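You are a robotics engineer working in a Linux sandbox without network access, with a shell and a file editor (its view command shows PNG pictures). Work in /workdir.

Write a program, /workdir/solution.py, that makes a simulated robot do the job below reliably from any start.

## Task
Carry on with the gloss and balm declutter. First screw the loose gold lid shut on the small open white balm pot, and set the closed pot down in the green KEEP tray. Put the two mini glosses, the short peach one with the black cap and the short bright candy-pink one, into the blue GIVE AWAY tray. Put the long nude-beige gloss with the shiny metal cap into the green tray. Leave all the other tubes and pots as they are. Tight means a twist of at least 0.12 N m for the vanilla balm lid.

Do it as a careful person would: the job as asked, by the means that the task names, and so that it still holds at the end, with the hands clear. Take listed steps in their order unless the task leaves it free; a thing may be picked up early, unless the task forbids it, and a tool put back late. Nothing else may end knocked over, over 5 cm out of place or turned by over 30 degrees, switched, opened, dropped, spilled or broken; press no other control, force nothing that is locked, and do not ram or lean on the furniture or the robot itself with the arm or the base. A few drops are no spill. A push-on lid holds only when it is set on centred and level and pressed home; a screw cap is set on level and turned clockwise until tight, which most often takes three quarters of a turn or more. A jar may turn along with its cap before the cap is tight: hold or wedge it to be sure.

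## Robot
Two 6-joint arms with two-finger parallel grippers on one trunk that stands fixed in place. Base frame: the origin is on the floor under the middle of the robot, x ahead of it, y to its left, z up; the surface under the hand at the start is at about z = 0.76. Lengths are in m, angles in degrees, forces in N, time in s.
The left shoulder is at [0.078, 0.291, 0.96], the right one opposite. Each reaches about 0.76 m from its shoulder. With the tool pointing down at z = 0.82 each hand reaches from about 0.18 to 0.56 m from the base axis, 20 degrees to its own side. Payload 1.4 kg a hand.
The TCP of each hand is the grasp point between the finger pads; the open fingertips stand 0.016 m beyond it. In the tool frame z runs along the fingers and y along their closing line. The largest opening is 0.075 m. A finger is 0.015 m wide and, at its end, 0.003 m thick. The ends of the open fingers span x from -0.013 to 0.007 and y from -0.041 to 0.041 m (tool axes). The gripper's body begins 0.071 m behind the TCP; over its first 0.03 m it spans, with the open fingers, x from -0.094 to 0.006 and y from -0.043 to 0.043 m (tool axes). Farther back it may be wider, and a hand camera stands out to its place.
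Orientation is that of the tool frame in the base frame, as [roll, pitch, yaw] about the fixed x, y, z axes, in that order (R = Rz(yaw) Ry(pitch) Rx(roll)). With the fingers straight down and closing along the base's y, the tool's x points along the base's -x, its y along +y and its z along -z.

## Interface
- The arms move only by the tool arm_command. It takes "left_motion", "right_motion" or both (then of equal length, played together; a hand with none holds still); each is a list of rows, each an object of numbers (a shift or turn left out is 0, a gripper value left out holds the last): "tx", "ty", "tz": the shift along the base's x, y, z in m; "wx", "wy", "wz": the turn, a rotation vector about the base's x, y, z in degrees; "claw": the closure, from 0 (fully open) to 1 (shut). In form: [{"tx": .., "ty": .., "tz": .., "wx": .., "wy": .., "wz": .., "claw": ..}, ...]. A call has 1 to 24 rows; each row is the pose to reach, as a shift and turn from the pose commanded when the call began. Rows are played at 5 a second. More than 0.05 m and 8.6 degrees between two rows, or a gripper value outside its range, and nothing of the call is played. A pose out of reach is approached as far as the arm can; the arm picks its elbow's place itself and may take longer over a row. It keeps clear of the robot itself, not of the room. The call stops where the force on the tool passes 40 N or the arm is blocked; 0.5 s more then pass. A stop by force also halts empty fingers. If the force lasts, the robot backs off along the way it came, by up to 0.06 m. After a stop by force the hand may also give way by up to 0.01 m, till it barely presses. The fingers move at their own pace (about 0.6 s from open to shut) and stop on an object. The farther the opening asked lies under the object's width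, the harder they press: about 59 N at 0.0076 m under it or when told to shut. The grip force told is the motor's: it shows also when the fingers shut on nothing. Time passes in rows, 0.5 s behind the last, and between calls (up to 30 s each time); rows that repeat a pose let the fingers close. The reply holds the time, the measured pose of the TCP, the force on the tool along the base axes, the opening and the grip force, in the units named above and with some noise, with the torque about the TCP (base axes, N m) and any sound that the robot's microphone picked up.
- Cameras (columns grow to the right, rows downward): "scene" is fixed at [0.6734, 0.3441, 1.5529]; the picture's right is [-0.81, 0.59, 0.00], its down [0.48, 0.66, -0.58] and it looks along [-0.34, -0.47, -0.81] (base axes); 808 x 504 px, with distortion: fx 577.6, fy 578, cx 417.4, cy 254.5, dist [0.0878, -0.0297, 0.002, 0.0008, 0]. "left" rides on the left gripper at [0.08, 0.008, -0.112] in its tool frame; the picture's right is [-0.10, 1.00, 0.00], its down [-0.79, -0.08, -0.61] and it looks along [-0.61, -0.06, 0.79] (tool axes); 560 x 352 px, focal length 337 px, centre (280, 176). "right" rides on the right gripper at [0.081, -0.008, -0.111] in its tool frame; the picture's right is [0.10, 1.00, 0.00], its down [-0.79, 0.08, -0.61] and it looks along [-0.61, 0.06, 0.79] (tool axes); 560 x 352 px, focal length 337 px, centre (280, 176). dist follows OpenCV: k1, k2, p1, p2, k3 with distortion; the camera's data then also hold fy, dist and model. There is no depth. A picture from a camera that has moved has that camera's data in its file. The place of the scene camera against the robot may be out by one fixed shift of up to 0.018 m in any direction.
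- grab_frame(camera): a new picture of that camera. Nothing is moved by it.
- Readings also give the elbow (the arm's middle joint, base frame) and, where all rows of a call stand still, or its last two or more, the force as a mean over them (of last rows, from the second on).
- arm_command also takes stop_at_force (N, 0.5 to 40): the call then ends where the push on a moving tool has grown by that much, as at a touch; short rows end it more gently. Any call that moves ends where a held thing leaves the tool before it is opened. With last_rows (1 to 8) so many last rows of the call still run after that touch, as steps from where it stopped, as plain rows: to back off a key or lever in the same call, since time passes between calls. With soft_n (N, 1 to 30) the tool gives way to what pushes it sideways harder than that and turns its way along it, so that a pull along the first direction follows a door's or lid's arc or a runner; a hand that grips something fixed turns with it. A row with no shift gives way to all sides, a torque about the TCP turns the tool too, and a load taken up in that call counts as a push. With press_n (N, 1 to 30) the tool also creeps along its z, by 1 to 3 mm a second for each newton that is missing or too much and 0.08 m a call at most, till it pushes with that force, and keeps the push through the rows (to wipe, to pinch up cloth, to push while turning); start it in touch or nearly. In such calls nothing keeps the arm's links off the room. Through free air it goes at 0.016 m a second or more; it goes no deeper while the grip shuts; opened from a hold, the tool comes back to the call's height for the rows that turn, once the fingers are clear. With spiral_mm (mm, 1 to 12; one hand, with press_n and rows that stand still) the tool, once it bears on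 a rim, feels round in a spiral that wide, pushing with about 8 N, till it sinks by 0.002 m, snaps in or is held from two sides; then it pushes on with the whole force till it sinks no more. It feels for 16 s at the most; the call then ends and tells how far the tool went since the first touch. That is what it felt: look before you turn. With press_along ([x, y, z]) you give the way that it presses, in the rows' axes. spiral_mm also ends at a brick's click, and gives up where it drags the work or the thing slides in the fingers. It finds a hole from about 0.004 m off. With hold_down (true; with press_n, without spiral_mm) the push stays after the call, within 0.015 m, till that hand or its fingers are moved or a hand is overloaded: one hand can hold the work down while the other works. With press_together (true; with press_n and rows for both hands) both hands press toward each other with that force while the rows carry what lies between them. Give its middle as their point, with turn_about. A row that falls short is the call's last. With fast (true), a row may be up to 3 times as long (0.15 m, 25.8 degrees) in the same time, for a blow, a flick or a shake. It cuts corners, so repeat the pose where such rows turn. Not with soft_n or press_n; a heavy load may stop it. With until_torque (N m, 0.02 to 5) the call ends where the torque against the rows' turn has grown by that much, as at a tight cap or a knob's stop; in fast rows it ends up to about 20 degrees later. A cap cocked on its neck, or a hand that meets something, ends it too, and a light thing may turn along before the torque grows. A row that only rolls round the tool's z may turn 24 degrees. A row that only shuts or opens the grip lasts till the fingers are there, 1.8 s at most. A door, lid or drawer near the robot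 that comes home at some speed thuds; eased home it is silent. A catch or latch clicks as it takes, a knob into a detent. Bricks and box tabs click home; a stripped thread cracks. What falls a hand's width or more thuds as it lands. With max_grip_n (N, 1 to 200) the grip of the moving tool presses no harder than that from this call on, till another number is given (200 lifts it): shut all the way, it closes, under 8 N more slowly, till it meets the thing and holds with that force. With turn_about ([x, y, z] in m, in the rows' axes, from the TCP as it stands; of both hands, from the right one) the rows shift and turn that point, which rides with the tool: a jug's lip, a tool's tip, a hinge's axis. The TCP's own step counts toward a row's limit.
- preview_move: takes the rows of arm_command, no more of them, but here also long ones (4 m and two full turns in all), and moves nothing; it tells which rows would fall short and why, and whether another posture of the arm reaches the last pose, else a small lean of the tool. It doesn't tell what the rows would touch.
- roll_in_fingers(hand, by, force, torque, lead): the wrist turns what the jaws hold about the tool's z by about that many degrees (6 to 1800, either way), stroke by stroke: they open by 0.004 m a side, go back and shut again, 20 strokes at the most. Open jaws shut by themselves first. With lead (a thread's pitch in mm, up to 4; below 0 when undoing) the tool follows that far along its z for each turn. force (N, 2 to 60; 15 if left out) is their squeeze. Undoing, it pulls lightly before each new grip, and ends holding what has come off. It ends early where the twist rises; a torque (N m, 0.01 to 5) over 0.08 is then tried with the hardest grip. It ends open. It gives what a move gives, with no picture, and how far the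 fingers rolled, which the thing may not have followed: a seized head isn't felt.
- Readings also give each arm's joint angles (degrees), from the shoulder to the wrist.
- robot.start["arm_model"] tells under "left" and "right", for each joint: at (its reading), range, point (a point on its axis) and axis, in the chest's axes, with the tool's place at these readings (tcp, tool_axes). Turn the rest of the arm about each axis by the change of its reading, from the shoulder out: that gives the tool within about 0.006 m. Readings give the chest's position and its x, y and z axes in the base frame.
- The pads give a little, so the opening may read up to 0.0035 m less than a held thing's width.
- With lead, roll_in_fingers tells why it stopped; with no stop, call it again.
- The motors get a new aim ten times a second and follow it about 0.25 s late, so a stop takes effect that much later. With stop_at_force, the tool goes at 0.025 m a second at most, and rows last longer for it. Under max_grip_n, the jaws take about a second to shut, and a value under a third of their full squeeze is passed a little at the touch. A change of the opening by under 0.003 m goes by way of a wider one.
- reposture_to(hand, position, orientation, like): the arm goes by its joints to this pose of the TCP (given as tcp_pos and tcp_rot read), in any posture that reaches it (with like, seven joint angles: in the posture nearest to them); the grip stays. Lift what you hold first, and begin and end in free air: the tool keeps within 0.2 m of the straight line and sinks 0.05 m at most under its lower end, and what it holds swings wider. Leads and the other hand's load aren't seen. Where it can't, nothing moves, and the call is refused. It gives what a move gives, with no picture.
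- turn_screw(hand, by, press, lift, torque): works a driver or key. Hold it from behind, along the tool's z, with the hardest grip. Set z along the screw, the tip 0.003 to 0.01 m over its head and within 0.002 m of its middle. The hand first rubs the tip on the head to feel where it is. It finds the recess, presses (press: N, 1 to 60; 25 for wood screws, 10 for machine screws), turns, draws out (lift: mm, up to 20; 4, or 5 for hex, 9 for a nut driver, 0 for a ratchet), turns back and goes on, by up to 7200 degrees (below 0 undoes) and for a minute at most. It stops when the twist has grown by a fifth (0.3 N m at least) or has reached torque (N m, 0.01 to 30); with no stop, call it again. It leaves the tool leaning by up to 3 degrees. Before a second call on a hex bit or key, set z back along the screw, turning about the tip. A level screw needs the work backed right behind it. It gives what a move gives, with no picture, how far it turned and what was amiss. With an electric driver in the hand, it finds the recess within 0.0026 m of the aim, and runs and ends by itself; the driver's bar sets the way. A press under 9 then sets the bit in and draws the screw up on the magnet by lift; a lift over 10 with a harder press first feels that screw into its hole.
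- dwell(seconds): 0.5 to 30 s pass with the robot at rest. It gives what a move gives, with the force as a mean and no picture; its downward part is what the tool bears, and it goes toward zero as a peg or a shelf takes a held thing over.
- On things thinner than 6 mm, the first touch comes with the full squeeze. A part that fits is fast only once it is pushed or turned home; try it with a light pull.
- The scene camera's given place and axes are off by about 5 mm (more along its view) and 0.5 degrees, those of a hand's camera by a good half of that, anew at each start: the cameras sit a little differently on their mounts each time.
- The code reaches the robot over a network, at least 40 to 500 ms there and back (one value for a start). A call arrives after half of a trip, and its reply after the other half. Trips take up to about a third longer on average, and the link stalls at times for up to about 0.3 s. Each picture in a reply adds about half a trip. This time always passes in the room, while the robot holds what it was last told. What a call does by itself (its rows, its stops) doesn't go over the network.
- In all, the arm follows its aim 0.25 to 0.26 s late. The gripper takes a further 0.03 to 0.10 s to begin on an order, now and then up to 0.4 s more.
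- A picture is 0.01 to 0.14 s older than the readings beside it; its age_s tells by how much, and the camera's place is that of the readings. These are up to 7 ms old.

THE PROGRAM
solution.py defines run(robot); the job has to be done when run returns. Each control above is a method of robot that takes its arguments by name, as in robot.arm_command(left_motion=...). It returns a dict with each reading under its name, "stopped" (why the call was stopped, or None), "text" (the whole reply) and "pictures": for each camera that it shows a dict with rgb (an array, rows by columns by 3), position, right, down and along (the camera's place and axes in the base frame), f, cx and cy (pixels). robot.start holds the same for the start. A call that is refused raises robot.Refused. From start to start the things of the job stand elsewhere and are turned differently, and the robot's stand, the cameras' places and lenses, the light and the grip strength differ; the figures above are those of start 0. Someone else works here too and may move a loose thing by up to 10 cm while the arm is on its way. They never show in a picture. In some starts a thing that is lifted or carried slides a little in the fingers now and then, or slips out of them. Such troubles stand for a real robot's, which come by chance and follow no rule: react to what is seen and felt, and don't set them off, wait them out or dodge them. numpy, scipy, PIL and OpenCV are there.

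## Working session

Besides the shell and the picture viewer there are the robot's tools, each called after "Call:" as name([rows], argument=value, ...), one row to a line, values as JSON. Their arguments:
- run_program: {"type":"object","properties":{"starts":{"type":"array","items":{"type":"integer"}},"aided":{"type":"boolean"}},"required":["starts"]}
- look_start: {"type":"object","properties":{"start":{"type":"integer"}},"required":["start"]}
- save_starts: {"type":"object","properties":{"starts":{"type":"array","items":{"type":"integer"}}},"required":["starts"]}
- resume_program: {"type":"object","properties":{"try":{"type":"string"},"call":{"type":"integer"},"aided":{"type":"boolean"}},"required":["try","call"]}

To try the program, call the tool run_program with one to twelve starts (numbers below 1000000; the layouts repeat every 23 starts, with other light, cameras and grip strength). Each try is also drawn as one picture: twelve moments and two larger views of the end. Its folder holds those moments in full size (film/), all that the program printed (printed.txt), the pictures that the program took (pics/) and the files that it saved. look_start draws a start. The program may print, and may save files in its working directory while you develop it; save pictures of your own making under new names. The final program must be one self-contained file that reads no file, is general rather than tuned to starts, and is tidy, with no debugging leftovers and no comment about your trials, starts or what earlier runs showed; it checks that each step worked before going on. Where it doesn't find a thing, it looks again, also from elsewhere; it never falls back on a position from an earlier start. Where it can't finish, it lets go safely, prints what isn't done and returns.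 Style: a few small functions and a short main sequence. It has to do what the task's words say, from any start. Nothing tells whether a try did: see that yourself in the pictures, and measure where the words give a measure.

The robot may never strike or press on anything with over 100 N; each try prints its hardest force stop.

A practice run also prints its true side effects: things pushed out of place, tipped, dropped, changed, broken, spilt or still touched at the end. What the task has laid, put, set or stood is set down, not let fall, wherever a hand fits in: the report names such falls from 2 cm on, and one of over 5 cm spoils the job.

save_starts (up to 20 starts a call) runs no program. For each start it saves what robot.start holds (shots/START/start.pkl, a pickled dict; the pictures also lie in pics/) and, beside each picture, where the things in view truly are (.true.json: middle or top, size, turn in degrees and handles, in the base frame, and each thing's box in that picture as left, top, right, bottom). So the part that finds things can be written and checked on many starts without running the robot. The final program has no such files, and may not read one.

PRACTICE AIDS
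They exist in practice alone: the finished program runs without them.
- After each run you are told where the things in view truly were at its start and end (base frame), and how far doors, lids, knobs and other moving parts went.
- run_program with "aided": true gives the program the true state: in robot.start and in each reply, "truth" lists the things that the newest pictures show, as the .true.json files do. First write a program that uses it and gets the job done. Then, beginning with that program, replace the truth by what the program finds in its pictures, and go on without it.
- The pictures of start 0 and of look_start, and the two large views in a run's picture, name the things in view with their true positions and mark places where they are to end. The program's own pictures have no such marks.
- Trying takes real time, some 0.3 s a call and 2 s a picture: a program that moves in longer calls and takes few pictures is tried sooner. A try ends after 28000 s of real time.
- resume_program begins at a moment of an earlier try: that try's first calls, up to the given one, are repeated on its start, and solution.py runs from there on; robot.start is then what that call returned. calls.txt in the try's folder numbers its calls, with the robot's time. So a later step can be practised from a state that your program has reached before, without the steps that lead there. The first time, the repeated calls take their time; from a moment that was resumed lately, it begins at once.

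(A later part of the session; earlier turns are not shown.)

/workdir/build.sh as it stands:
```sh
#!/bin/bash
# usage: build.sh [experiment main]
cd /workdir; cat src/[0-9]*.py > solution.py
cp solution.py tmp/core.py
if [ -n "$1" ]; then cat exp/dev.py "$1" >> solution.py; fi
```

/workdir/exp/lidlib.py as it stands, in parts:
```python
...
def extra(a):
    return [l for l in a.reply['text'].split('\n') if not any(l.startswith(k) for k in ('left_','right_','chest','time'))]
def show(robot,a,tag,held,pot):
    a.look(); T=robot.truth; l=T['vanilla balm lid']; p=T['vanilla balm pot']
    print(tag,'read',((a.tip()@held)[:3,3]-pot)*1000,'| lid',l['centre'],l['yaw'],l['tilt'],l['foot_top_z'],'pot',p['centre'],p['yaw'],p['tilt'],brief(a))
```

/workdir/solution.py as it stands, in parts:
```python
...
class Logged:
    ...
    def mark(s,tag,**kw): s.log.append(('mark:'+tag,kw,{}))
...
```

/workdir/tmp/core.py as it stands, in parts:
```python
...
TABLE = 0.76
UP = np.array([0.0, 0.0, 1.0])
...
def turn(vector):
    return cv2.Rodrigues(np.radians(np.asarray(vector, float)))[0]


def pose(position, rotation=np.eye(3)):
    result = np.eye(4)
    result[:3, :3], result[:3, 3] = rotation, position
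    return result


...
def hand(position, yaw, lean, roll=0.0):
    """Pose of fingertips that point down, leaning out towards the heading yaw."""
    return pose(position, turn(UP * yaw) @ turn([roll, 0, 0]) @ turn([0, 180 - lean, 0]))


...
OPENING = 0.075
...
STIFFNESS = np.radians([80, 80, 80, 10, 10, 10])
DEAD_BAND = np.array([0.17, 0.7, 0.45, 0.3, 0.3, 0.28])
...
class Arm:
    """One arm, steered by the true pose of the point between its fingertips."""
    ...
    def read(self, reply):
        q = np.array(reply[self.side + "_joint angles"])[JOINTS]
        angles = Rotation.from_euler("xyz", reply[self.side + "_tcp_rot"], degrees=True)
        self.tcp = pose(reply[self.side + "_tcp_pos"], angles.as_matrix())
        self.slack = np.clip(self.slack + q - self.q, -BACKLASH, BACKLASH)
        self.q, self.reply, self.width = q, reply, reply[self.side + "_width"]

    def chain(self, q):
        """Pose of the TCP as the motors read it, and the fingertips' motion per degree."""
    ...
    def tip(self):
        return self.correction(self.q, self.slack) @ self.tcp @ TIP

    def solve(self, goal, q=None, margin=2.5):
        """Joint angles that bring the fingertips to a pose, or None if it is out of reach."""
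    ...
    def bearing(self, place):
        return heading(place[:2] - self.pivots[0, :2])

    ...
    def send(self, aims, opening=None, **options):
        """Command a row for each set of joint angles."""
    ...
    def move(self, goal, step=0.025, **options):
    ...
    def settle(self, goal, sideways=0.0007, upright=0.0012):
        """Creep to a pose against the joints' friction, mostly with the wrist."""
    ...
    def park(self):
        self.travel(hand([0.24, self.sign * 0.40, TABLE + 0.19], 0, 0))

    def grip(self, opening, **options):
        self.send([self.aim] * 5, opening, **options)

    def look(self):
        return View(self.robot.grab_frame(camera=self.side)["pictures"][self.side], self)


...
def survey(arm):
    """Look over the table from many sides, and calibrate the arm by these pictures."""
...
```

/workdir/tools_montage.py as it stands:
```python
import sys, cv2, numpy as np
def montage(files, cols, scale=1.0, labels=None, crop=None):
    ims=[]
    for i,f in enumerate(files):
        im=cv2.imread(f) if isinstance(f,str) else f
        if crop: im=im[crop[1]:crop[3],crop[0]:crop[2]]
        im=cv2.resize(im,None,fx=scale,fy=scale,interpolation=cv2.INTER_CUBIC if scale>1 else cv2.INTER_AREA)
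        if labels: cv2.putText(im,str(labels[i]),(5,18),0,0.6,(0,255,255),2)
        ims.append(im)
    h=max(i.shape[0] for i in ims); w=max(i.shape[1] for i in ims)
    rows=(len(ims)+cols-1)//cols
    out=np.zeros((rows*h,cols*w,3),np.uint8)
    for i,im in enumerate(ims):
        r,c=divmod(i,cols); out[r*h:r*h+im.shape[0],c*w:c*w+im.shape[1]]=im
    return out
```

```bash
cd /workdir; cat > tmp/m.py <<'EOF'
def load(a,q,force):
    return a.chain(q)[1][:3].T@np.array(force)/np.radians(1)/STIFFNESS
@logged
def run(robot):
    error,aim,held,pot,spin=pickle.load(open('/workdir/runs/011_start3/state.pkl','rb'))
    a=Arm(robot,'right'); a.error=error; a.aim=aim
    print([x for x in robot.start['truth'] if 'balm' in x['name']])
    F=25
    def press(F0,F1):
        base=a.aim-load(a,a.q,[0,0,-F0]); d=load(a,a.q,[0,0,-1])
        a.send([base+d*f for f in np.r_[np.linspace(F0,F1,6)[1:],F1]])
    def stroke(start,angle,F):
        path=[a.q]; c=(start@held)[:3,3]
        for s in np.linspace(0,angle,int(abs(angle)/4)+2)[1:]: path.append(a.solve(pose(c,turn(UP*s))@pose(-c)@start,path[-1]))
        aims=[q+np.clip((q-p)/0.1,-1,1)*DEAD_BAND+load(a,q,[0,0,-F]) for p,q in zip(path,path[1:])]
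        a.send(aims)
        print('   lag',a.aim-a.q-load(a,a.q,[0,0,-F]))
    start=a.tip()
    for k in range(5):
        start=a.tip(); press(0,F); show(robot,a,'pressed',held,pot)
        for j in range(2):
            stroke(a.tip(),-50,F); show(robot,a,k,held,pot)
        press(F,0); 
        a.grip(0.055); here=a.tip(); c=(here@held)[:3,3]; c[2]=TABLE+0.0115
        back=pose(c,turn(UP*100)@(here@held)[:3,:3])@np.linalg.inv(held)
        a.move(back); a.settle(back); a.grip(0); show(robot,a,'regrip',held,pot)
    print([x for x in a.reply.get('truth',[]) if 'balm' in x['name']])
    pickle.dump((a.error,a.aim,held,pot,spin),open('state.pkl','wb'))
EOF
cat exp/lidlib.py tmp/m.py > tmp/e.py; ./build.sh tmp/e.py
```

```text
(no output)
```

Call:
resume_program(try="011_start3", call=108, aided=true)

```text
start 3: the program ran to its end; ended at 337 s after 74 calls; force stops 0; side effects: balm vanilla/cap is still touched; picture: runs/013_start3/film.png
truly, at the start (base frame, m): vanilla balm pot middle [0.459, -0.032, 0.768], turned 163.0 degrees; keep tray top [0.277, -0.16, 0.764], turned -73.0 degrees; peach mini lip gloss middle [0.59, 0.113, 0.767], turned -39.0 degrees; give away tray middle [0.341, 0.133, 0.774], turned -39.0 degrees; pink mini lip gloss middle [0.601, 0.103, 0.766], turned -39.0 degrees; nude lip gloss middle [0.529, -0.215, 0.767], turned -174.0 degrees; keep tray middle [0.277, -0.16, 0.774], turned -73.0 degrees; vanilla balm lid middle [0.52, -0.09, 0.764], turned -90.0 degrees; nude lip gloss wand middle [0.531, -0.234, 0.767], turned -174.0 degrees; clear lip gloss middle [0.604, -0.202, 0.767], turned 176.0 degrees; clear lip gloss wand middle [0.603, -0.221, 0.767], turned 176.0 degrees; slim cherry lipstick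 middle [0.62, -0.096, 0.766], turned -22.0 degrees; coral lip gloss wand middle [0.619, -0.214, 0.767], turned -4.0 degrees; coral lip gloss middle [0.617, -0.232, 0.767], turned -4.0 degrees; slim cherry lipstick cap middle [0.638, -0.051, 0.766], turned -22.0 degrees; peach mini lip gloss wand middle [0.6, 0.125, 0.767], turned -39.0 degrees
truly, at the end (base frame, m): vanilla balm pot middle [0.439, -0.039, 0.768], turned 14.0 degrees; keep tray top [0.277, -0.16, 0.764], turned -73.0 degrees; peach mini lip gloss middle [0.59, 0.113, 0.767], turned -39.0 degrees; give away tray middle [0.341, 0.133, 0.774], turned -39.0 degrees; pink mini lip gloss middle [0.601, 0.103, 0.766], turned -39.0 degrees; nude lip gloss middle [0.529, -0.215, 0.767], turned -174.0 degrees; keep tray middle [0.277, -0.16, 0.774], turned -73.0 degrees; vanilla balm lid middle [0.438, -0.039, 0.775], turned 175.0 degrees; slim cherry lipstick middle [0.62, -0.096, 0.766], turned -22.0 degrees; slim cherry lipstick cap middle [0.638, -0.051, 0.766], turned -22.0 degrees; pearl lip oil middle [0.636, 0.058, 0.769], turned -40.0 degrees; plum lip gloss middle [0.627, 0.089, 0.767], turned -40.0 degrees; dusty rose lip gloss middle [0.619, 0.103, 0.767], turned -40.0 degrees; clear lip gloss middle [0.604, -0.202, 0.767], turned 176.0 degrees; coral lip gloss wand middle [0.619, -0.214, 0.767], turned -4.0 degrees; slim lilac lip gloss middle [0.641, 0.086, 0.765], turned -41.0 degrees
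1] pot [0.452, -0.037, 0.768] 156.0 0 F [-0.6, -0.8, 23.0] T [0.02, 0.02, -0.01] w 0.0373 
   lag [-0.2  -0.73  0.41  0.    0.03  0.33]
2 read [-12.64  -6.84   4.97] | lid [0.452, -0.037, 0.776] 61.0 0 [0.771, 0.78] pot [0.452, -0.037, 0.768] 155.0 0 F [0.1, -0.3, 23.2] T [0.04, 0.06, 0.1] w 0.0373 
   lag [-0.19 -0.62  0.19  0.48  0.19  0.4 ]
2 read [-13.38  -8.09   4.61] | lid [0.452, -0.037, 0.775] 12.0 1 [0.771, 0.78] pot [0.452, -0.037, 0.768] 154.0 1 F [0.8, 1.5, 21.9] T [-0.07, 0.07, 0.09] w 0.0373 
regrip read [-11.5   -5.33  12.38] | lid [0.449, -0.035, 0.777] 11.0 0 [0.773, 0.782] pot [0.449, -0.035, 0.77] 153.0 0 F [-0.6, -1.0, -0.8] T [-0.01, 0.0, -0.02] w 0.0378 
pressed read [-16.22  -7.74   5.37] | lid [0.447, -0.036, 0.775] 12.0 0 [0.771, 0.78] pot [0.447, -0.036, 0.768] 154.0 0 F [0.6, 1.1, 23.3] T [0.01, -0.03, 0.05] w 0.0378 
   lag [-0.32 -0.53  0.01  0.02  0.17  0.91]
3 read [-18.61  -7.51   4.1 ] | lid [0.447, -0.036, 0.775] -37.0 1 [0.77, 0.78] pot [0.447, -0.036, 0.768] 152.0 0 F [1.9, 2.0, 23.6] T [-0.08, 0.07, 0.11] w 0.0378 
   lag [-0.13 -0.72  0.62  0.19  0.02  1.24]
3 read [-19.84 -10.7    3.91] | lid [0.446, -0.04, 0.775] -87.0 0 [0.77, 0.78] pot [0.446, -0.04, 0.768] 113.0 0 F [1.2, 0.2, 24.2] T [0.04, 0.08, 0.17] w 0.0378 
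regrip read [-14.43  -7.34  10.86] | lid [0.445, -0.04, 0.775] -87.0 0 [0.771, 0.78] pot [0.445, -0.04, 0.769] 113.0 0 F [0.9, 0.5, 0.1] T [0.03, 0.04, 0.0] w 0.0375 
pressed read [-17.    -7.87   5.65] | lid [0.445, -0.04, 0.775] -87.0 0 [0.77, 0.78] pot [0.445, -0.04, 0.768] 113.0 0 F [2.5, 1.8, 22.1] T [-0.1, 0.13, 0.02] w 0.0375 
   lag [-0.29 -0.52  0.09 -0.25  0.42  1.3 ]
4 read [-23.59 -10.58   4.23] | lid [0.439, -0.04, 0.775] -136.0 0 [0.77, 0.78] pot [0.439, -0.04, 0.768] 64.0 0 F [2.2, 1.2, 22.9] T [0.11, 0.05, 0.19] w 0.0375 
   lag [-0.29 -0.79  0.53  0.39  0.32  1.15]
4 read [-24.95  -9.68   4.41] | lid [0.439, -0.038, 0.775] 176.0 1 [0.77, 0.78] pot [0.439, -0.038, 0.768] 15.0 0 F [2.8, 1.2, 22.9] T [0.02, 0.08, 0.15] w 0.0375 
regrip read [-22.41  -8.82  11.95] | lid [0.439, -0.039, 0.775] 175.0 0 [0.771, 0.78] pot [0.439, -0.039, 0.768] 14.0 0 F [-2.0, -1.7, 2.5] T [0.05, -0.06, -0.06] w 0.0372 
[{'name': 'vanilla balm pot', 'centre': [0.439, -0.039, 0.769], 'size': [0.038, 0.038, 0.017], 'yaw': 14.0, 'tilt': 0, 'foot_top_z': [0.76, 0.777]}, {'name': 'vanilla balm lid', 'centre': [0.439, -0.039, 0.775], 'size': [0.039, 0.039, 0.009], 'yaw': 175.0, 'tilt': 0, 'foot_top_z': [0.771, 0.78]}]
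```

```bash
cd /workdir; cut -c1-200 runs/013_start3/printed.txt | head -24; python3 -c "
from tools_montage import *
import glob
f=sorted(glob.glob('runs/013_start3/pics/*right.png'))
f=[f[1],f[2],f[6],f[10],f[14],f[-1]]
cv2.imwrite('tmp/m.png',montage(f[-6:],3,1.5,crop=(130,30,450,260),labels=[x[-14:] for x in f[-6:]]))"
```

```text
[{'name': 'vanilla balm pot', 'centre': [0.457, -0.035, 0.769], 'size': [0.038, 0.038, 0.017], 'yaw': 162.0, 'tilt': 0, 'foot_top_z': [0.76, 0.778]}, {'name': 'vanilla balm lid', 'centre': [0.457, -0.
pressed read [-3.98 -2.89  5.5 ] | lid [0.457, -0.035, 0.777] -50.0 0 [0.773, 0.782] pot [0.457, -0.035, 0.768] 162.0 0 F [-1.1, -0.4, 23.6] T [0.0, 0.03, -0.01] w 0.0369 
   lag [-0.03 -0.45  0.23  0.5   0.14  0.68]
0 read [-5.49 -4.45  3.97] | lid [0.457, -0.035, 0.777] -99.0 0 [0.772, 0.782] pot [0.457, -0.035, 0.768] 160.0 0 F [0.8, 0.6, 22.1] T [0.01, 0.02, 0.06] w 0.0369 
   lag [-0.19 -0.4   0.16  0.39  0.03  0.35]
0 read [-6.35 -6.3   3.75] | lid [0.456, -0.035, 0.777] -149.0 0 [0.772, 0.781] pot [0.456, -0.035, 0.768] 159.0 0 F [-0.6, -2.1, 22.5] T [0.02, 0.09, 0.09] w 0.0369 
regrip read [-2.71 -3.17 12.11] | lid [0.457, -0.034, 0.778] -150.0 0 [0.773, 0.782] pot [0.457, -0.034, 0.769] 159.0 0 F [0.7, 0.2, -1.0] T [-0.03, -0.03, 0.03] w 0.0375 
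pressed read [-6.65 -4.13  6.15] | lid [0.456, -0.034, 0.777] -150.0 0 [0.772, 0.781] pot [0.456, -0.034, 0.768] 159.0 0 F [1.4, 2.1, 21.9] T [-0.02, 0.02, 0.03] w 0.0372 
   lag [-0.14 -0.61  0.31  0.43  0.08  0.52]
1 read [-8.54 -5.28  4.5 ] | lid [0.456, -0.035, 0.776] 161.0 0 [0.772, 0.781] pot [0.456, -0.035, 0.768] 158.0 0 F [0.2, 0.3, 23.0] T [0.06, 0.08, 0.11] w 0.0372 
   lag [-0.17 -0.68  0.74  0.21  0.22  0.54]
1 read [-9.32 -5.35  3.77] | lid [0.455, -0.035, 0.776] 111.0 0 [0.771, 0.781] pot [0.455, -0.035, 0.768] 156.0 0 F [2.2, 1.3, 24.0] T [0.0, 0.06, 0.09] w 0.0372 
regrip read [-7.62 -4.91 11.81] | lid [0.453, -0.036, 0.777] 111.0 0 [0.772, 0.781] pot [0.453, -0.036, 0.769] 156.0 0 F [-0.4, -0.7, 0.1] T [-0.01, -0.02, -0.01] w 0.0373 
pressed read [-9.98 -7.06  6.43] | lid [0.452, -0.037, 0.776] 111.0 0 [0.771, 0.781] pot [0.452, -0.037, 0.768] 156.0 0 F [-0.6, -0.8, 23.0] T [0.02, 0.02, -0.01] w 0.0373 
   lag [-0.2  -0.73  0.41  0.    0.03  0.33]
2 read [-12.64  -6.84   4.97] | lid [0.452, -0.037, 0.776] 61.0 0 [0.771, 0.78] pot [0.452, -0.037, 0.768] 155.0 0 F [0.1, -0.3, 23.2] T [0.04, 0.06, 0.1] w 0.0373 
   lag [-0.19 -0.62  0.19  0.48  0.19  0.4 ]
2 read [-13.38  -8.09   4.61] | lid [0.452, -0.037, 0.775] 12.0 1 [0.771, 0.78] pot [0.452, -0.037, 0.768] 154.0 1 F [0.8, 1.5, 21.9] T [-0.07, 0.07, 0.09] w 0.0373 
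regrip read [-11.5   -5.33  12.38] | lid [0.449, -0.035, 0.777] 11.0 0 [0.773, 0.782] pot [0.449, -0.035, 0.77] 153.0 0 F [-0.6, -1.0, -0.8] T [-0.01, 0.0, -0.02] w 0.0378 
pressed read [-16.22  -7.74   5.37] | lid [0.447, -0.036, 0.775] 12.0 0 [0.771, 0.78] pot [0.447, -0.036, 0.768] 154.0 0 F [0.6, 1.1, 23.3] T [0.01, -0.03, 0.05] w 0.0378 
   lag [-0.32 -0.53  0.01  0.02  0.17  0.91]
3 read [-18.61  -7.51   4.1 ] | lid [0.447, -0.036, 0.775] -37.0 1 [0.77, 0.78] pot [0.447, -0.036, 0.768] 152.0 0 F [1.9, 2.0, 23.6] T [-0.08, 0.07, 0.11] w 0.0378 
   lag [-0.13 -0.72  0.62  0.19  0.02  1.24]
3 read [-19.84 -10.7    3.91] | lid [0.446, -0.04, 0.775] -87.0 0 [0.77, 0.78] pot [0.446, -0.04, 0.768] 113.0 0 F [1.2, 0.2, 24.2] T [0.04, 0.08, 0.17] w 0.0378 
```

View /workdir/tmp/m.png

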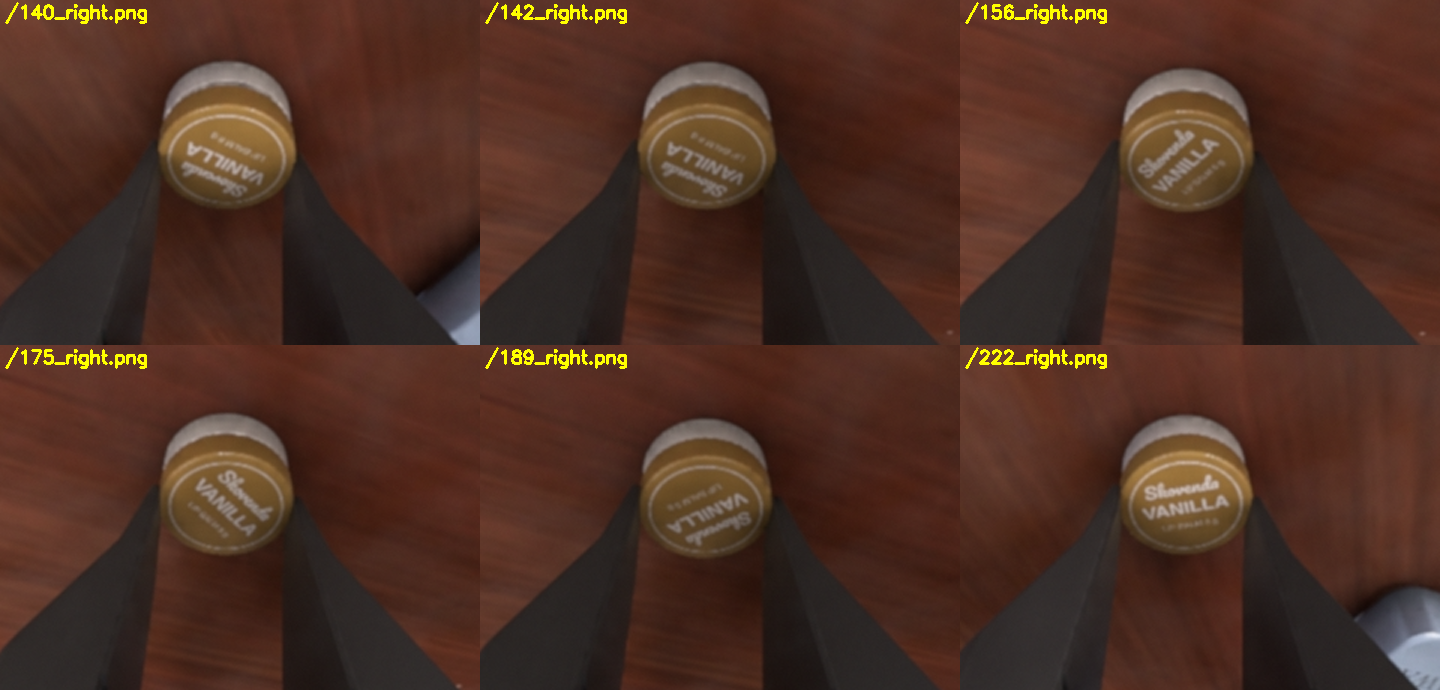

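```bash
cd /workdir; cat > tmp/a.py <<'EOF'
import json,glob,numpy as np
L=np.array([0.06,0.3]);R=np.array([0.06,-0.3])
for s in range(23):
    T={}
    for f in glob.glob(f'shots/{s}/pics/*.true.json'):
        for t in json.load(open(f))['things']:
            if 'centre' in t: T[t['name']]=t
    out=f'{s:2d}'
    for n,k in [('vanilla balm lid','lid'),('vanilla balm pot','pot'),('keep tray','keep'),('give away tray','give'),('peach mini lip gloss','peach'),('nude lip gloss','nude')]:
        if n in T:
            c=np.array(T[n]['centre'][:2]); dl,dr=np.linalg.norm(c-L),np.linalg.norm(c-R)
            out+=f' | {k} {c[0]:.2f},{c[1]:+.2f} '+(f'L{dl:.2f} R{dr:.2f}' if k in('lid','pot','keep') else f'L{dl:.2f}' if k!='nude' else f'R{dr:.2f}')
        else: out+=f' | {k} -'
    print(out)
EOF
python3 tmp/a.py; python3 -c "
import pickle,numpy as np
s=pickle.load(open('shots/3/start.pkl','rb'))
for k,v in s['arm_model']['right'].items(): print(k,np.round(v,3).tolist())"
```

```text
 0 | lid 0.52,-0.09 L0.60 R0.51 | pot 0.53,-0.02 L0.57 R0.55 | keep 0.37,-0.11 L0.51 R0.36 | give 0.45,+0.14 L0.42 | peach 0.59,+0.11 L0.56 | nude 0.53,-0.21 R0.48
 1 | lid 0.52,-0.09 L0.60 R0.51 | pot 0.51,+0.02 L0.53 R0.56 | keep 0.37,-0.08 L0.49 R0.38 | give 0.37,+0.19 L0.33 | peach 0.59,+0.11 L0.56 | nude 0.53,-0.21 R0.48
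 2 | lid 0.57,-0.09 L0.64 R0.55 | pot 0.52,-0.01 L0.55 R0.55 | keep 0.42,-0.15 L0.58 R0.39 | give 0.36,+0.21 L0.32 | peach 0.64,+0.11 L0.61 | nude 0.58,-0.21 R0.53
 3 | lid 0.52,-0.09 L0.60 R0.51 | pot 0.46,-0.03 L0.52 R0.48 | keep 0.28,-0.16 L0.51 R0.26 | give 0.34,+0.13 L0.33 | peach 0.59,+0.11 L0.56 | nude 0.53,-0.21 R0.48
 4 | lid 0.52,+0.01 L0.54 R0.55 | pot 0.46,+0.10 L0.45 R0.56 | keep 0.29,-0.13 L0.49 R0.29 | give 0.33,+0.17 L0.30 | peach 0.59,+0.21 L0.54 | nude 0.53,-0.12 R0.50
 5 | lid 0.52,-0.09 L0.60 R0.51 | pot 0.49,+0.01 L0.52 R0.53 | keep 0.38,-0.32 L0.70 R0.32 | give 0.48,+0.15 L0.44 | peach 0.59,+0.11 L0.56 | nude 0.53,-0.21 R0.48
 6 | lid 0.52,+0.01 L0.54 R0.55 | pot 0.52,+0.19 L0.47 R0.67 | keep 0.39,-0.10 L0.51 R0.38 | give 0.38,+0.35 L0.32 | peach 0.59,+0.21 L0.54 | nude 0.53,-0.12 R0.50
 7 | lid 0.52,-0.04 L0.57 R0.53 | pot 0.50,+0.14 L0.47 R0.63 | keep 0.41,-0.21 L0.61 R0.36 | give 0.36,+0.28 L0.30 | peach 0.59,+0.16 L0.55 | nude 0.53,-0.17 R0.49
 8 | lid 0.52,+0.01 L0.54 R0.55 | pot 0.47,+0.10 L0.46 R0.58 | keep 0.38,-0.09 L0.50 R0.39 | give 0.30,+0.18 L0.27 | peach 0.59,+0.21 L0.54 | nude 0.53,-0.12 R0.50
 9 | lid 0.52,-0.14 L0.64 R0.49 | pot 0.46,-0.09 L0.56 R0.45 | keep 0.29,-0.12 L0.48 R0.29 | give 0.32,+0.10 L0.33 | peach 0.59,+0.06 L0.58 | nude 0.53,-0.27 R0.47
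10 | lid 0.47,-0.04 L0.53 R0.49 | pot 0.43,+0.04 L0.45 R0.50 | keep 0.34,-0.25 L0.62 R0.28 | give 0.42,+0.23 L0.37 | peach 0.54,+0.16 L0.50 | nude 0.48,-0.17 R0.44
11 | lid 0.52,-0.04 L0.57 R0.53 | pot 0.51,+0.09 L0.50 R0.60 | keep 0.33,-0.22 L0.58 R0.28 | give 0.33,+0.09 L0.34 | peach 0.59,+0.16 L0.55 | nude 0.53,-0.17 R0.49
12 | lid 0.52,+0.01 L0.54 R0.55 | pot 0.49,+0.07 L0.49 R0.57 | keep 0.34,-0.19 L0.56 R0.30 | give 0.42,+0.23 L0.37 | peach 0.59,+0.21 L0.54 | nude 0.53,-0.12 R0.50
13 | lid 0.52,-0.04 L0.57 R0.53 | pot 0.48,+0.04 L0.49 R0.54 | keep 0.33,-0.09 L0.47 R0.34 | give 0.35,+0.27 L0.29 | peach 0.59,+0.16 L0.55 | nude 0.53,-0.17 R0.49
14 | lid 0.52,-0.04 L0.57 R0.53 | pot 0.49,+0.12 L0.47 R0.60 | keep 0.36,-0.24 L0.62 R0.31 | give 0.41,+0.27 L0.35 | peach 0.59,+0.16 L0.55 | nude 0.53,-0.17 R0.49
15 | lid 0.52,-0.09 L0.60 R0.51 | pot 0.46,-0.01 L0.50 R0.50 | keep 0.36,-0.16 L0.55 R0.33 | give 0.46,+0.14 L0.43 | peach 0.59,+0.11 L0.56 | nude 0.53,-0.21 R0.48
16 | lid 0.52,+0.01 L0.54 R0.55 | pot 0.57,+0.13 L0.53 R0.66 | keep 0.32,-0.06 L0.44 R0.35 | give 0.39,+0.33 L0.33 | peach 0.59,+0.21 L0.54 | nude 0.53,-0.12 R0.50
17 | lid 0.47,-0.04 L0.53 R0.49 | pot 0.39,+0.07 L0.41 R0.49 | keep 0.28,-0.14 L0.50 R0.27 | give 0.41,+0.22 L0.36 | peach 0.54,+0.16 L0.50 | nude 0.48,-0.17 R0.44
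18 | lid 0.52,-0.04 L0.57 R0.53 | pot 0.53,+0.17 L0.48 R0.66 | keep 0.32,-0.02 L0.41 R0.38 | give 0.40,+0.21 L0.35 | peach 0.59,+0.16 L0.55 | nude 0.53,-0.17 R0.49
19 | lid 0.52,-0.04 L0.57 R0.53 | pot 0.46,+0.04 L0.48 R0.53 | keep 0.36,-0.17 L0.56 R0.32 | give 0.43,+0.25 L0.38 | peach 0.59,+0.16 L0.55 | nude 0.53,-0.17 R0.49
20 | lid 0.52,-0.04 L0.57 R0.53 | pot 0.49,+0.05 L0.50 R0.55 | keep 0.37,-0.16 L0.55 R0.34 | give 0.31,+0.12 L0.31 | peach 0.59,+0.16 L0.55 | nude 0.53,-0.17 R0.49
21 | lid 0.52,-0.04 L0.57 R0.53 | pot 0.55,+0.03 L0.56 R0.59 | keep 0.38,-0.10 L0.51 R0.38 | give 0.39,+0.16 L0.35 | peach 0.59,+0.16 L0.55 | nude 0.53,-0.17 R0.49
22 | lid 0.47,-0.09 L0.57 R0.46 | pot 0.40,-0.01 L0.46 R0.44 | keep 0.34,-0.19 L0.56 R0.30 | give 0.38,+0.21 L0.33 | peach 0.54,+0.11 L0.52 | nude 0.48,-0.21 R0.43
at [30.32, 14.11, 0.0, 88.74, 76.91, 89.53, 30.14]
range [[-148.0, 173.0], [-88.0, 118.0], [0.0, 0.0], [2.0, 175.0], [-88.0, 88.0], [2.0, 178.0], [-118.0, 118.0]]
point [[0.06, -0.3, -0.041], [0.077, -0.29, 0.0], [0.077, -0.29, 0.0], [0.133, -0.257, 0.256], [0.35, -0.13, 0.26], [0.385, -0.11, 0.186], [0.351, -0.13, 0.151]]
axis [[0.0, 0.0, 1.0], [-0.505, 0.863, 0.0], [0.0, 0.0, 0.0], [-0.505, 0.863, 0.0], [-0.505, 0.863, 0.0], [-0.863, -0.505, -0.004], [-0.0, 0.009, -1.0]]Traceback (most recent call last):
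  File "<string>", line 4, in <module>
    for k,v in s['arm_model']['right'].items(): print(k,np.round(v,3).tolist())
                                                        ~~~~~~~~^^^^^
    return _wrapfunc(a, 'round', decimals=decimals, out=out)
    return _wrapit(obj, method, *args, **kwds)
    result = getattr(arr, method)(*args, **kwds)
numpy._core._exceptions._UFuncOutputCastingError: Cannot cast ufunc 'multiply' output from dtype('float64') to dtype('bool') with casting rule 'same_kind'
```

```bash
cd /workdir; cat > tmp/m.py <<'EOF'
def tpos(T,n): return np.r_[T[n]['centre'][:2],TABLE]
def best(a,p,yaws,lo=0):
    for lean in range(lo,37,3):
        for yaw in yaws:
            if all(a.solve(hand(p+UP*h,yaw,lean),margin=5) is not None for h in (0.003,0.06)): return yaw,lean
def near(a,p,yaw): return a.bearing(p)+(yaw-a.bearing(p)+90)%180-90
@logged
def run(robot):
    arms={s:Arm(robot,s) for s in ['left','right']}; T=robot.truth
    for a in arms.values(): a.park()
    robot.mark('look',what='scene'); robot.grab_frame(camera='scene')
    def looks(a,what,p,yaw,hs,w=OPENING):
        b=best(a,p,[yaw])
        if b is None: print('no reach',what); return
        for h in hs:
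            a.move(hand(p+UP*h,*b),opening=w); robot.mark('look',what=what,side=a.side,h=h); a.look()
        a.move(hand(p+UP*0.07,*b))
    for s,a in arms.items():
        survey(a); robot.mark('calib',side=s,error=a.error)
        if s=='left':
            robot.grab_frame(camera='scene')
            p=tpos(T,'peach mini lip gloss')+[0.008,0.01,0] if 'peach mini lip gloss' in T else tpos(T,'vanilla balm lid')+[0.078,0.213,0]
            looks(a,'minis',p,-39,[0.06,0.026])
            p=tpos(T,'give away tray'); looks(a,'give',p,near(a,p,T['give away tray']['yaw']+90),[0.11,0.045],0.06)
            p=tpos(T,'vanilla balm pot'); looks(a,'pot',p,a.bearing(p),[0.06,0.03])
        else:
            p=tpos(T,'nude lip gloss')+[0,-0.015,0]; looks(a,'nude',p,96 if best(a,p,[96]) else 60,[0.06,0.026],0.04)
            p=tpos(T,'keep tray'); looks(a,'keep',p,near(a,p,T['keep tray']['yaw']),[0.11,0.045],0.02)
            p=tpos(T,'vanilla balm lid'); looks(a,'lid',p,a.bearing(p),[0.06,0.02])
        a.park()
    before=a.aim-a.q
    r=robot.reposture_to(hand='right',position=a.reply['right_tcp_pos'],orientation=a.reply['right_tcp_rot'],like=a.reply['right_joint angles'])
    q=a.q; t=a.reply['time']; a.read(r); print('repost',a.q-q,before,r['time']-t,extra(a)[1:])
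EOF
cat exp/lidlib.py tmp/m.py > tmp/e.py; ./build.sh tmp/e.py
```

```text
(no output)
```

Call:
run_program(starts=[2,5,7,9,17,18], aided=true)

```text
start 2: the program crashed; ended at 112 s after 61 calls; force stops 0; side effects: none; picture: runs/014_start2/film.png
truly, at the start (base frame, m): vanilla balm pot middle [0.521, -0.005, 0.768], turned 75.0 degrees; keep tray top [0.422, -0.151, 0.764], turned 133.0 degrees; peach mini lip gloss middle [0.64, 0.113, 0.767], turned -39.0 degrees; give away tray middle [0.364, 0.206, 0.774], turned 159.0 degrees; pink mini lip gloss middle [0.651, 0.103, 0.766], turned -39.0 degrees; nude lip gloss middle [0.579, -0.215, 0.767], turned -174.0 degrees; keep tray middle [0.422, -0.151, 0.774], turned 133.0 degrees; vanilla balm lid middle [0.57, -0.09, 0.764], turned -90.0 degrees; nude lip gloss wand middle [0.581, -0.234, 0.767], turned -174.0 degrees; clear lip gloss middle [0.654, -0.202, 0.767], turned 176.0 degrees; peach mini lip gloss wand middle [0.65, 0.125, 0.767], turned -39.0 degrees; clear lip gloss wand middle [0.653, -0.221, 0.767], turned 176.0 degrees; slim cherry lipstick middle [0.67, -0.096, 0.766], turned -22.0 degrees; pink mini lip gloss wand middle [0.659, 0.113, 0.766], turned -39.0 degrees; coral lip gloss wand middle [0.669, -0.214, 0.767], turned -4.0 degrees; dusty rose lip gloss middle [0.669, 0.103, 0.767], turned -40.0 degrees
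truly, at the end (base frame, m): vanilla balm pot middle [0.521, -0.005, 0.768], turned 75.0 degrees; keep tray top [0.422, -0.151, 0.764], turned 133.0 degrees; peach mini lip gloss middle [0.64, 0.113, 0.767], turned -39.0 degrees; give away tray middle [0.364, 0.206, 0.774], turned 159.0 degrees; pink mini lip gloss middle [0.651, 0.103, 0.766], turned -39.0 degrees; nude lip gloss middle [0.579, -0.215, 0.767], turned -174.0 degrees; keep tray middle [0.422, -0.151, 0.774], turned 133.0 degrees; nude lip gloss wand middle [0.581, -0.234, 0.767], turned -174.0 degrees; clear lip gloss wand middle [0.653, -0.221, 0.767], turned 176.0 degrees; clear lip gloss middle [0.654, -0.202, 0.767], turned 176.0 degrees; coral lip gloss middle [0.667, -0.232, 0.767], turned -4.0 degrees; coral lip gloss wand middle [0.669, -0.214, 0.767], turned -4.0 degrees; orchid shimmer lip gloss middle [0.725, -0.221, 0.771], turned -14.0 degrees; vanilla balm lid middle [0.57, -0.09, 0.764], turned -90.0 degrees; orchid shimmer lip gloss wand middle [0.729, -0.207, 0.771], turned -14.0 degrees; slim cherry lipstick middle [0.67, -0.096, 0.766], turned -22.0 degrees
Traceback (most recent call last):
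  File "solution.py", line 403, in run
    try: main(r)
         ~~~~^^^
  File "solution.py", line 460, in run
    p=tpos(T,'nude lip gloss')+[0,-0.015,0]; looks(a,'nude',p,96 if best(a,p,[96]) else 60,[0.06,0.026],0.04)
                                             ~~~~~^^^^^^^^^^^^^^^^^^^^^^^^^^^^^^^^^^^^^^^^^^^^^^^^^^^^^^^^^^^
  File "solution.py", line 450, in looks
    a.move(hand(p+UP*0.07,*b))
    ~~~~~~^^^^^^^^^^^^^^^^^^^^
  File "solution.py", line 183, in move
    raise Setback("a pose is out of reach")
<run_path>.Setback: a pose is out of reach

start 5: the program crashed; ended at 51 s after 26 calls; force stops 0; side effects: none; picture: runs/014_start5/film.png
truly, at the start (base frame, m): vanilla balm pot middle [0.486, 0.009, 0.768], turned -150.0 degrees; keep tray top [0.382, -0.317, 0.764], turned -72.0 degrees; peach mini lip gloss middle [0.59, 0.113, 0.767], turned -39.0 degrees; give away tray middle [0.477, 0.153, 0.774], turned -109.0 degrees; pink mini lip gloss middle [0.601, 0.103, 0.766], turned -39.0 degrees; nude lip gloss middle [0.529, -0.215, 0.767], turned -174.0 degrees; keep tray middle [0.382, -0.317, 0.774], turned -72.0 degrees; vanilla balm lid middle [0.52, -0.09, 0.764], turned -90.0 degrees; nude lip gloss wand middle [0.531, -0.234, 0.767], turned -174.0 degrees; swatch tile middle [0.58, 0.405, 0.763], turned -87.0 degrees; clear lip gloss middle [0.604, -0.202, 0.767], turned 176.0 degrees; clear lip gloss wand middle [0.603, -0.221, 0.767], turned 176.0 degrees; coral lip gloss wand middle [0.619, -0.214, 0.767], turned -4.0 degrees; slim cherry lipstick middle [0.62, -0.096, 0.766], turned -22.0 degrees; coral lip gloss middle [0.617, -0.232, 0.767], turned -4.0 degrees; slim cherry lipstick cap middle [0.638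, -0.051, 0.766], turned -22.0 degrees
truly, at the end (base frame, m): vanilla balm pot middle [0.486, 0.009, 0.768], turned -150.0 degrees; keep tray top [0.382, -0.317, 0.764], turned -72.0 degrees; peach mini lip gloss middle [0.59, 0.113, 0.767], turned -39.0 degrees; give away tray middle [0.477, 0.153, 0.774], turned -109.0 degrees; pink mini lip gloss middle [0.601, 0.103, 0.766], turned -39.0 degrees; nude lip gloss middle [0.529, -0.215, 0.767], turned -174.0 degrees; keep tray middle [0.382, -0.317, 0.774], turned -72.0 degrees; peach mini lip gloss wand middle [0.6, 0.125, 0.767], turned -39.0 degrees; pink mini lip gloss wand middle [0.609, 0.113, 0.766], turned -39.0 degrees; dusty rose lip gloss middle [0.619, 0.103, 0.767], turned -40.0 degrees; dusty rose lip gloss wand middle [0.63, 0.116, 0.767], turned -40.0 degrees; plum lip gloss middle [0.627, 0.089, 0.767], turned -40.0 degrees; plum lip gloss wand middle [0.638, 0.101, 0.767], turned -40.0 degrees; slim lilac lip gloss middle [0.641, 0.086, 0.765], turned -41.0 degrees; slim lilac lip gloss wand middle [0.647, 0.092, 0.765], turned -41.0 degrees; pearl lip oil wand middle [0.644, 0.068, 0.769], turned -40.0 degrees
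Traceback (most recent call last):
  File "solution.py", line 403, in run
    try: main(r)
         ~~~~^^^
  File "solution.py", line 456, in run
    looks(a,'minis',p,-39,[0.06,0.026])
    ~~~~~^^^^^^^^^^^^^^^^^^^^^^^^^^^^^^
  File "solution.py", line 450, in looks
    a.move(hand(p+UP*0.07,*b))
    ~~~~~~^^^^^^^^^^^^^^^^^^^^
  File "solution.py", line 183, in move
    raise Setback("a pose is out of reach")
<run_path>.Setback: a pose is out of reach

start 7: the program crashed; ended at 49 s after 26 calls; force stops 0; side effects: none; picture: runs/014_start7/film.png
truly, at the start (base frame, m): vanilla balm pot middle [0.501, 0.144, 0.768], turned 24.0 degrees; keep tray top [0.406, -0.208, 0.764], turned 166.0 degrees; peach mini lip gloss middle [0.59, 0.163, 0.767], turned -39.0 degrees; give away tray middle [0.364, 0.279, 0.774], turned -100.0 degrees; pink mini lip gloss middle [0.601, 0.153, 0.766], turned -39.0 degrees; nude lip gloss middle [0.529, -0.165, 0.767], turned -174.0 degrees; keep tray middle [0.406, -0.208, 0.774], turned 166.0 degrees; vanilla balm lid middle [0.52, -0.04, 0.764], turned -90.0 degrees; nude lip gloss wand middle [0.531, -0.184, 0.767], turned -174.0 degrees; clear lip gloss middle [0.604, -0.152, 0.767], turned 176.0 degrees; clear lip gloss wand middle [0.603, -0.171, 0.767], turned 176.0 degrees; coral lip gloss middle [0.617, -0.182, 0.767], turned -4.0 degrees; coral lip gloss wand middle [0.619, -0.164, 0.767], turned -4.0 degrees; swatch tile middle [0.58, 0.455, 0.763], turned -87.0 degrees; slim cherry lipstick middle [0.62, -0.046, 0.766], turned -22.0 degrees; slim cherry lipstick cap middle [0.638, -0.001, 0.766], turned -22.0 degrees
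truly, at the end (base frame, m): vanilla balm pot middle [0.501, 0.144, 0.768], turned 24.0 degrees; peach mini lip gloss middle [0.59, 0.163, 0.767], turned -39.0 degrees; give away tray middle [0.364, 0.279, 0.774], turned -100.0 degrees; pink mini lip gloss middle [0.601, 0.153, 0.766], turned -39.0 degrees; nude lip gloss middle [0.529, -0.165, 0.767], turned -174.0 degrees; keep tray middle [0.406, -0.208, 0.774], turned 166.0 degrees; peach mini lip gloss wand middle [0.6, 0.175, 0.767], turned -39.0 degrees; pink mini lip gloss wand middle [0.609, 0.163, 0.766], turned -39.0 degrees; dusty rose lip gloss middle [0.619, 0.153, 0.767], turned -40.0 degrees; plum lip gloss middle [0.627, 0.139, 0.767], turned -40.0 degrees; dusty rose lip gloss wand middle [0.63, 0.166, 0.767], turned -40.0 degrees; plum lip gloss wand middle [0.638, 0.151, 0.767], turned -40.0 degrees; slim lilac lip gloss middle [0.641, 0.136, 0.765], turned -41.0 degrees; slim lilac lip gloss wand middle [0.647, 0.142, 0.765], turned -41.0 degrees; pearl lip oil wand middle [0.644, 0.118, 0.769], turned -40.0 degrees; pearl lip oil middle [0.636, 0.108, 0.769], turned -40.0 degrees
Traceback (most recent call last):
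  File "solution.py", line 403, in run
    try: main(r)
         ~~~~^^^
  File "solution.py", line 456, in run
    looks(a,'minis',p,-39,[0.06,0.026])
    ~~~~~^^^^^^^^^^^^^^^^^^^^^^^^^^^^^^
  File "solution.py", line 450, in looks
    a.move(hand(p+UP*0.07,*b))
    ~~~~~~^^^^^^^^^^^^^^^^^^^^
  File "solution.py", line 183, in move
    raise Setback("a pose is out of reach")
<run_path>.Setback: a pose is out of reach

start 9: the program crashed; ended at 125 s after 71 calls; force stops 0; side effects: none; picture: runs/014_start9/film.png
truly, at the start (base frame, m): vanilla balm pot middle [0.459, -0.09, 0.768], turned -155.0 degrees; keep tray top [0.287, -0.12, 0.764], turned 89.0 degrees; peach mini lip gloss middle [0.59, 0.063, 0.767], turned -39.0 degrees; give away tray middle [0.323, 0.101, 0.774], turned -89.0 degrees; pink mini lip gloss middle [0.601, 0.053, 0.766], turned -39.0 degrees; nude lip gloss middle [0.529, -0.265, 0.767], turned -174.0 degrees; keep tray middle [0.287, -0.12, 0.774], turned 89.0 degrees; vanilla balm lid middle [0.52, -0.14, 0.764], turned -90.0 degrees; nude lip gloss wand middle [0.531, -0.284, 0.767], turned -174.0 degrees; peach mini lip gloss wand middle [0.6, 0.075, 0.767], turned -39.0 degrees; pink mini lip gloss wand middle [0.609, 0.063, 0.766], turned -39.0 degrees; dusty rose lip gloss middle [0.619, 0.053, 0.767], turned -40.0 degrees; clear lip gloss middle [0.604, -0.252, 0.767], turned 176.0 degrees; clear lip gloss wand middle [0.603, -0.271, 0.767], turned 176.0 degrees; plum lip gloss middle [0.627, 0.039, 0.767], turned -40.0 degrees; coral lip gloss wand middle [0.618, -0.264, 0.767], turned -4.0 degrees
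truly, at the end (base frame, m): vanilla balm pot middle [0.459, -0.09, 0.768], turned -155.0 degrees; peach mini lip gloss middle [0.59, 0.063, 0.767], turned -39.0 degrees; give away tray middle [0.312, 0.163, 0.774], turned -89.0 degrees; pink mini lip gloss middle [0.601, 0.053, 0.766], turned -39.0 degrees; nude lip gloss middle [0.529, -0.265, 0.767], turned -174.0 degrees; keep tray middle [0.287, -0.12, 0.774], turned 89.0 degrees; vanilla balm lid middle [0.52, -0.14, 0.764], turned -90.0 degrees; slim cherry lipstick middle [0.62, -0.146, 0.766], turned -22.0 degrees; slim cherry lipstick cap middle [0.638, -0.101, 0.766], turned -22.0 degrees; clear lip gloss middle [0.604, -0.252, 0.767], turned 176.0 degrees; coral lip gloss wand middle [0.618, -0.264, 0.767], turned -4.0 degrees; clear lip gloss wand middle [0.603, -0.271, 0.767], turned 176.0 degrees; nude lip gloss wand middle [0.531, -0.284, 0.767], turned -174.0 degrees; coral lip gloss middle [0.617, -0.282, 0.767], turned -4.0 degrees; pearl lip oil middle [0.636, 0.008, 0.769], turned -40.0 degrees; orchid shimmer lip gloss wand middle [0.678, -0.257, 0.771], turned -14.0 degrees
Traceback (most recent call last):
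  File "solution.py", line 403, in run
    try: main(r)
         ~~~~^^^
  File "solution.py", line 462, in run
    p=tpos(T,'vanilla balm lid'); looks(a,'lid',p,a.bearing(p),[0.06,0.02])
                                  ~~~~~^^^^^^^^^^^^^^^^^^^^^^^^^^^^^^^^^^^^
  File "solution.py", line 450, in looks
    a.move(hand(p+UP*0.07,*b))
    ~~~~~~^^^^^^^^^^^^^^^^^^^^
  File "solution.py", line 183, in move
    raise Setback("a pose is out of reach")
<run_path>.Setback: a pose is out of reach

start 17: the program ran to its end; ended at 119 s after 73 calls; force stops 0; side effects: none; picture: runs/014_start17/film.png
truly, at the start (base frame, m): vanilla balm pot middle [0.392, 0.066, 0.768], turned 105.0 degrees; keep tray top [0.281, -0.144, 0.764], turned 166.0 degrees; peach mini lip gloss middle [0.54, 0.163, 0.767], turned -39.0 degrees; give away tray middle [0.405, 0.216, 0.774], turned 21.0 degrees; pink mini lip gloss middle [0.551, 0.153, 0.766], turned -39.0 degrees; nude lip gloss middle [0.479, -0.165, 0.767], turned -174.0 degrees; keep tray middle [0.281, -0.144, 0.774], turned 166.0 degrees; vanilla balm lid middle [0.47, -0.04, 0.764], turned -90.0 degrees; nude lip gloss wand middle [0.481, -0.184, 0.767], turned -174.0 degrees; clear lip gloss middle [0.554, -0.152, 0.767], turned 176.0 degrees; clear lip gloss wand middle [0.553, -0.171, 0.767], turned 176.0 degrees; peach mini lip gloss wand middle [0.55, 0.175, 0.767], turned -39.0 degrees; dusty rose lip gloss middle [0.569, 0.153, 0.767], turned -40.0 degrees; coral lip gloss wand middle [0.569, -0.164, 0.767], turned -4.0 degrees; coral lip gloss middle [0.567, -0.182, 0.767], turned -4.0 degrees; pink mini lip gloss wand middle [0.559, 0.163, 0.766], turned -39.0 degrees
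truly, at the end (base frame, m): vanilla balm pot middle [0.392, 0.066, 0.768], turned 105.0 degrees; keep tray top [0.281, -0.144, 0.764], turned 166.0 degrees; peach mini lip gloss middle [0.54, 0.163, 0.767], turned -39.0 degrees; give away tray middle [0.405, 0.216, 0.774], turned 21.0 degrees; pink mini lip gloss middle [0.551, 0.153, 0.766], turned -39.0 degrees; nude lip gloss middle [0.479, -0.165, 0.767], turned -174.0 degrees; keep tray middle [0.281, -0.144, 0.774], turned 166.0 degrees; glass of water middle [0.45, -0.55, 0.806], turned -90.0 degrees; makeup brush middle [0.51, -0.44, 0.776], turned -10.0 degrees; swatch tile middle [0.53, 0.455, 0.763], turned -87.0 degrees; nude lip gloss wand middle [0.481, -0.184, 0.767], turned -174.0 degrees; clear lip gloss wand middle [0.553, -0.171, 0.767], turned 176.0 degrees; coral lip gloss middle [0.567, -0.182, 0.767], turned -4.0 degrees; peach mini lip gloss wand middle [0.55, 0.175, 0.767], turned -39.0 degrees; clear lip gloss middle [0.554, -0.152, 0.767], turned 176.0 degrees; pink mini lip gloss wand middle [0.559, 0.163, 0.766], turned -39.0 degrees
repost [ 0.   0.   0.  -0.1  0.   0. ] [-0.31 -0.53 -0.47  0.24  0.17 -0.3 ] 0.7999999999999972 []

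start 18: the program crashed; ended at 44 s after 26 calls; force stops 1, the hardest at 40 N; side effects: none; picture: runs/014_start18/film.png
truly, at the start (base frame, m): vanilla balm pot middle [0.526, 0.171, 0.768], turned -41.0 degrees; keep tray top [0.318, -0.018, 0.764], turned -171.0 degrees; peach mini lip gloss middle [0.59, 0.163, 0.767], turned -39.0 degrees; give away tray middle [0.402, 0.21, 0.774], turned 110.0 degrees; pink mini lip gloss middle [0.601, 0.153, 0.766], turned -39.0 degrees; nude lip gloss middle [0.529, -0.165, 0.767], turned -174.0 degrees; keep tray middle [0.318, -0.018, 0.774], turned -171.0 degrees; vanilla balm lid middle [0.52, -0.04, 0.764], turned -90.0 degrees; nude lip gloss wand middle [0.531, -0.184, 0.767], turned -174.0 degrees; peach mini lip gloss wand middle [0.6, 0.175, 0.767], turned -39.0 degrees; pink mini lip gloss wand middle [0.609, 0.163, 0.766], turned -39.0 degrees; dusty rose lip gloss middle [0.619, 0.153, 0.767], turned -40.0 degrees; clear lip gloss middle [0.604, -0.152, 0.767], turned 176.0 degrees; plum lip gloss middle [0.627, 0.139, 0.767], turned -40.0 degrees; slim cherry lipstick middle [0.62, -0.046, 0.766], turned -22.0 degrees; clear lip gloss wand middle [0.603, -0.171, 0.767], turned 176.0 degrees
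truly, at the end (base frame, m): vanilla balm pot middle [0.514, 0.182, 0.768], turned -45.0 degrees; keep tray top [0.318, -0.018, 0.764], turned -171.0 degrees; peach mini lip gloss middle [0.59, 0.163, 0.767], turned -39.0 degrees; give away tray middle [0.402, 0.21, 0.774], turned 110.0 degrees; pink mini lip gloss middle [0.601, 0.153, 0.766], turned -39.0 degrees; nude lip gloss middle [0.529, -0.165, 0.767], turned -174.0 degrees; keep tray middle [0.318, -0.018, 0.774], turned -171.0 degrees; peach mini lip gloss wand middle [0.6, 0.175, 0.767], turned -39.0 degrees; pink mini lip gloss wand middle [0.609, 0.163, 0.766], turned -39.0 degrees; dusty rose lip gloss middle [0.619, 0.153, 0.767], turned -40.0 degrees; dusty rose lip gloss wand middle [0.63, 0.166, 0.767], turned -40.0 degrees; plum lip gloss middle [0.627, 0.139, 0.767], turned -40.0 degrees; plum lip gloss wand middle [0.638, 0.151, 0.767], turned -40.0 degrees; slim lilac lip gloss middle [0.641, 0.136, 0.765], turned -41.0 degrees; slim lilac lip gloss wand middle [0.647, 0.142, 0.765], turned -41.0 degrees; pearl lip oil middle [0.636, 0.108, 0.769], turned -40.0 degrees
Traceback (most recent call last):
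  File "solution.py", line 403, in run
    try: main(r)
         ~~~~^^^
  File "solution.py", line 456, in run
    looks(a,'minis',p,-39,[0.06,0.026])
    ~~~~~^^^^^^^^^^^^^^^^^^^^^^^^^^^^^^
  File "solution.py", line 450, in looks
    a.move(hand(p+UP*0.07,*b))
    ~~~~~~^^^^^^^^^^^^^^^^^^^^
  File "solution.py", line 183, in move
    raise Setback("a pose is out of reach")
<run_path>.Setback: a pose is out of reach
```

```bash
cd /workdir; ls runs
```

```text
003_start0
004_start0
004_start10
005_start0
006_start13
006_start3
007_start13
008_start13
009_start3
010_start3
011_start3
012_start3
013_start3
014_start17
014_start18
014_start2
014_start5
014_start7
014_start9
```

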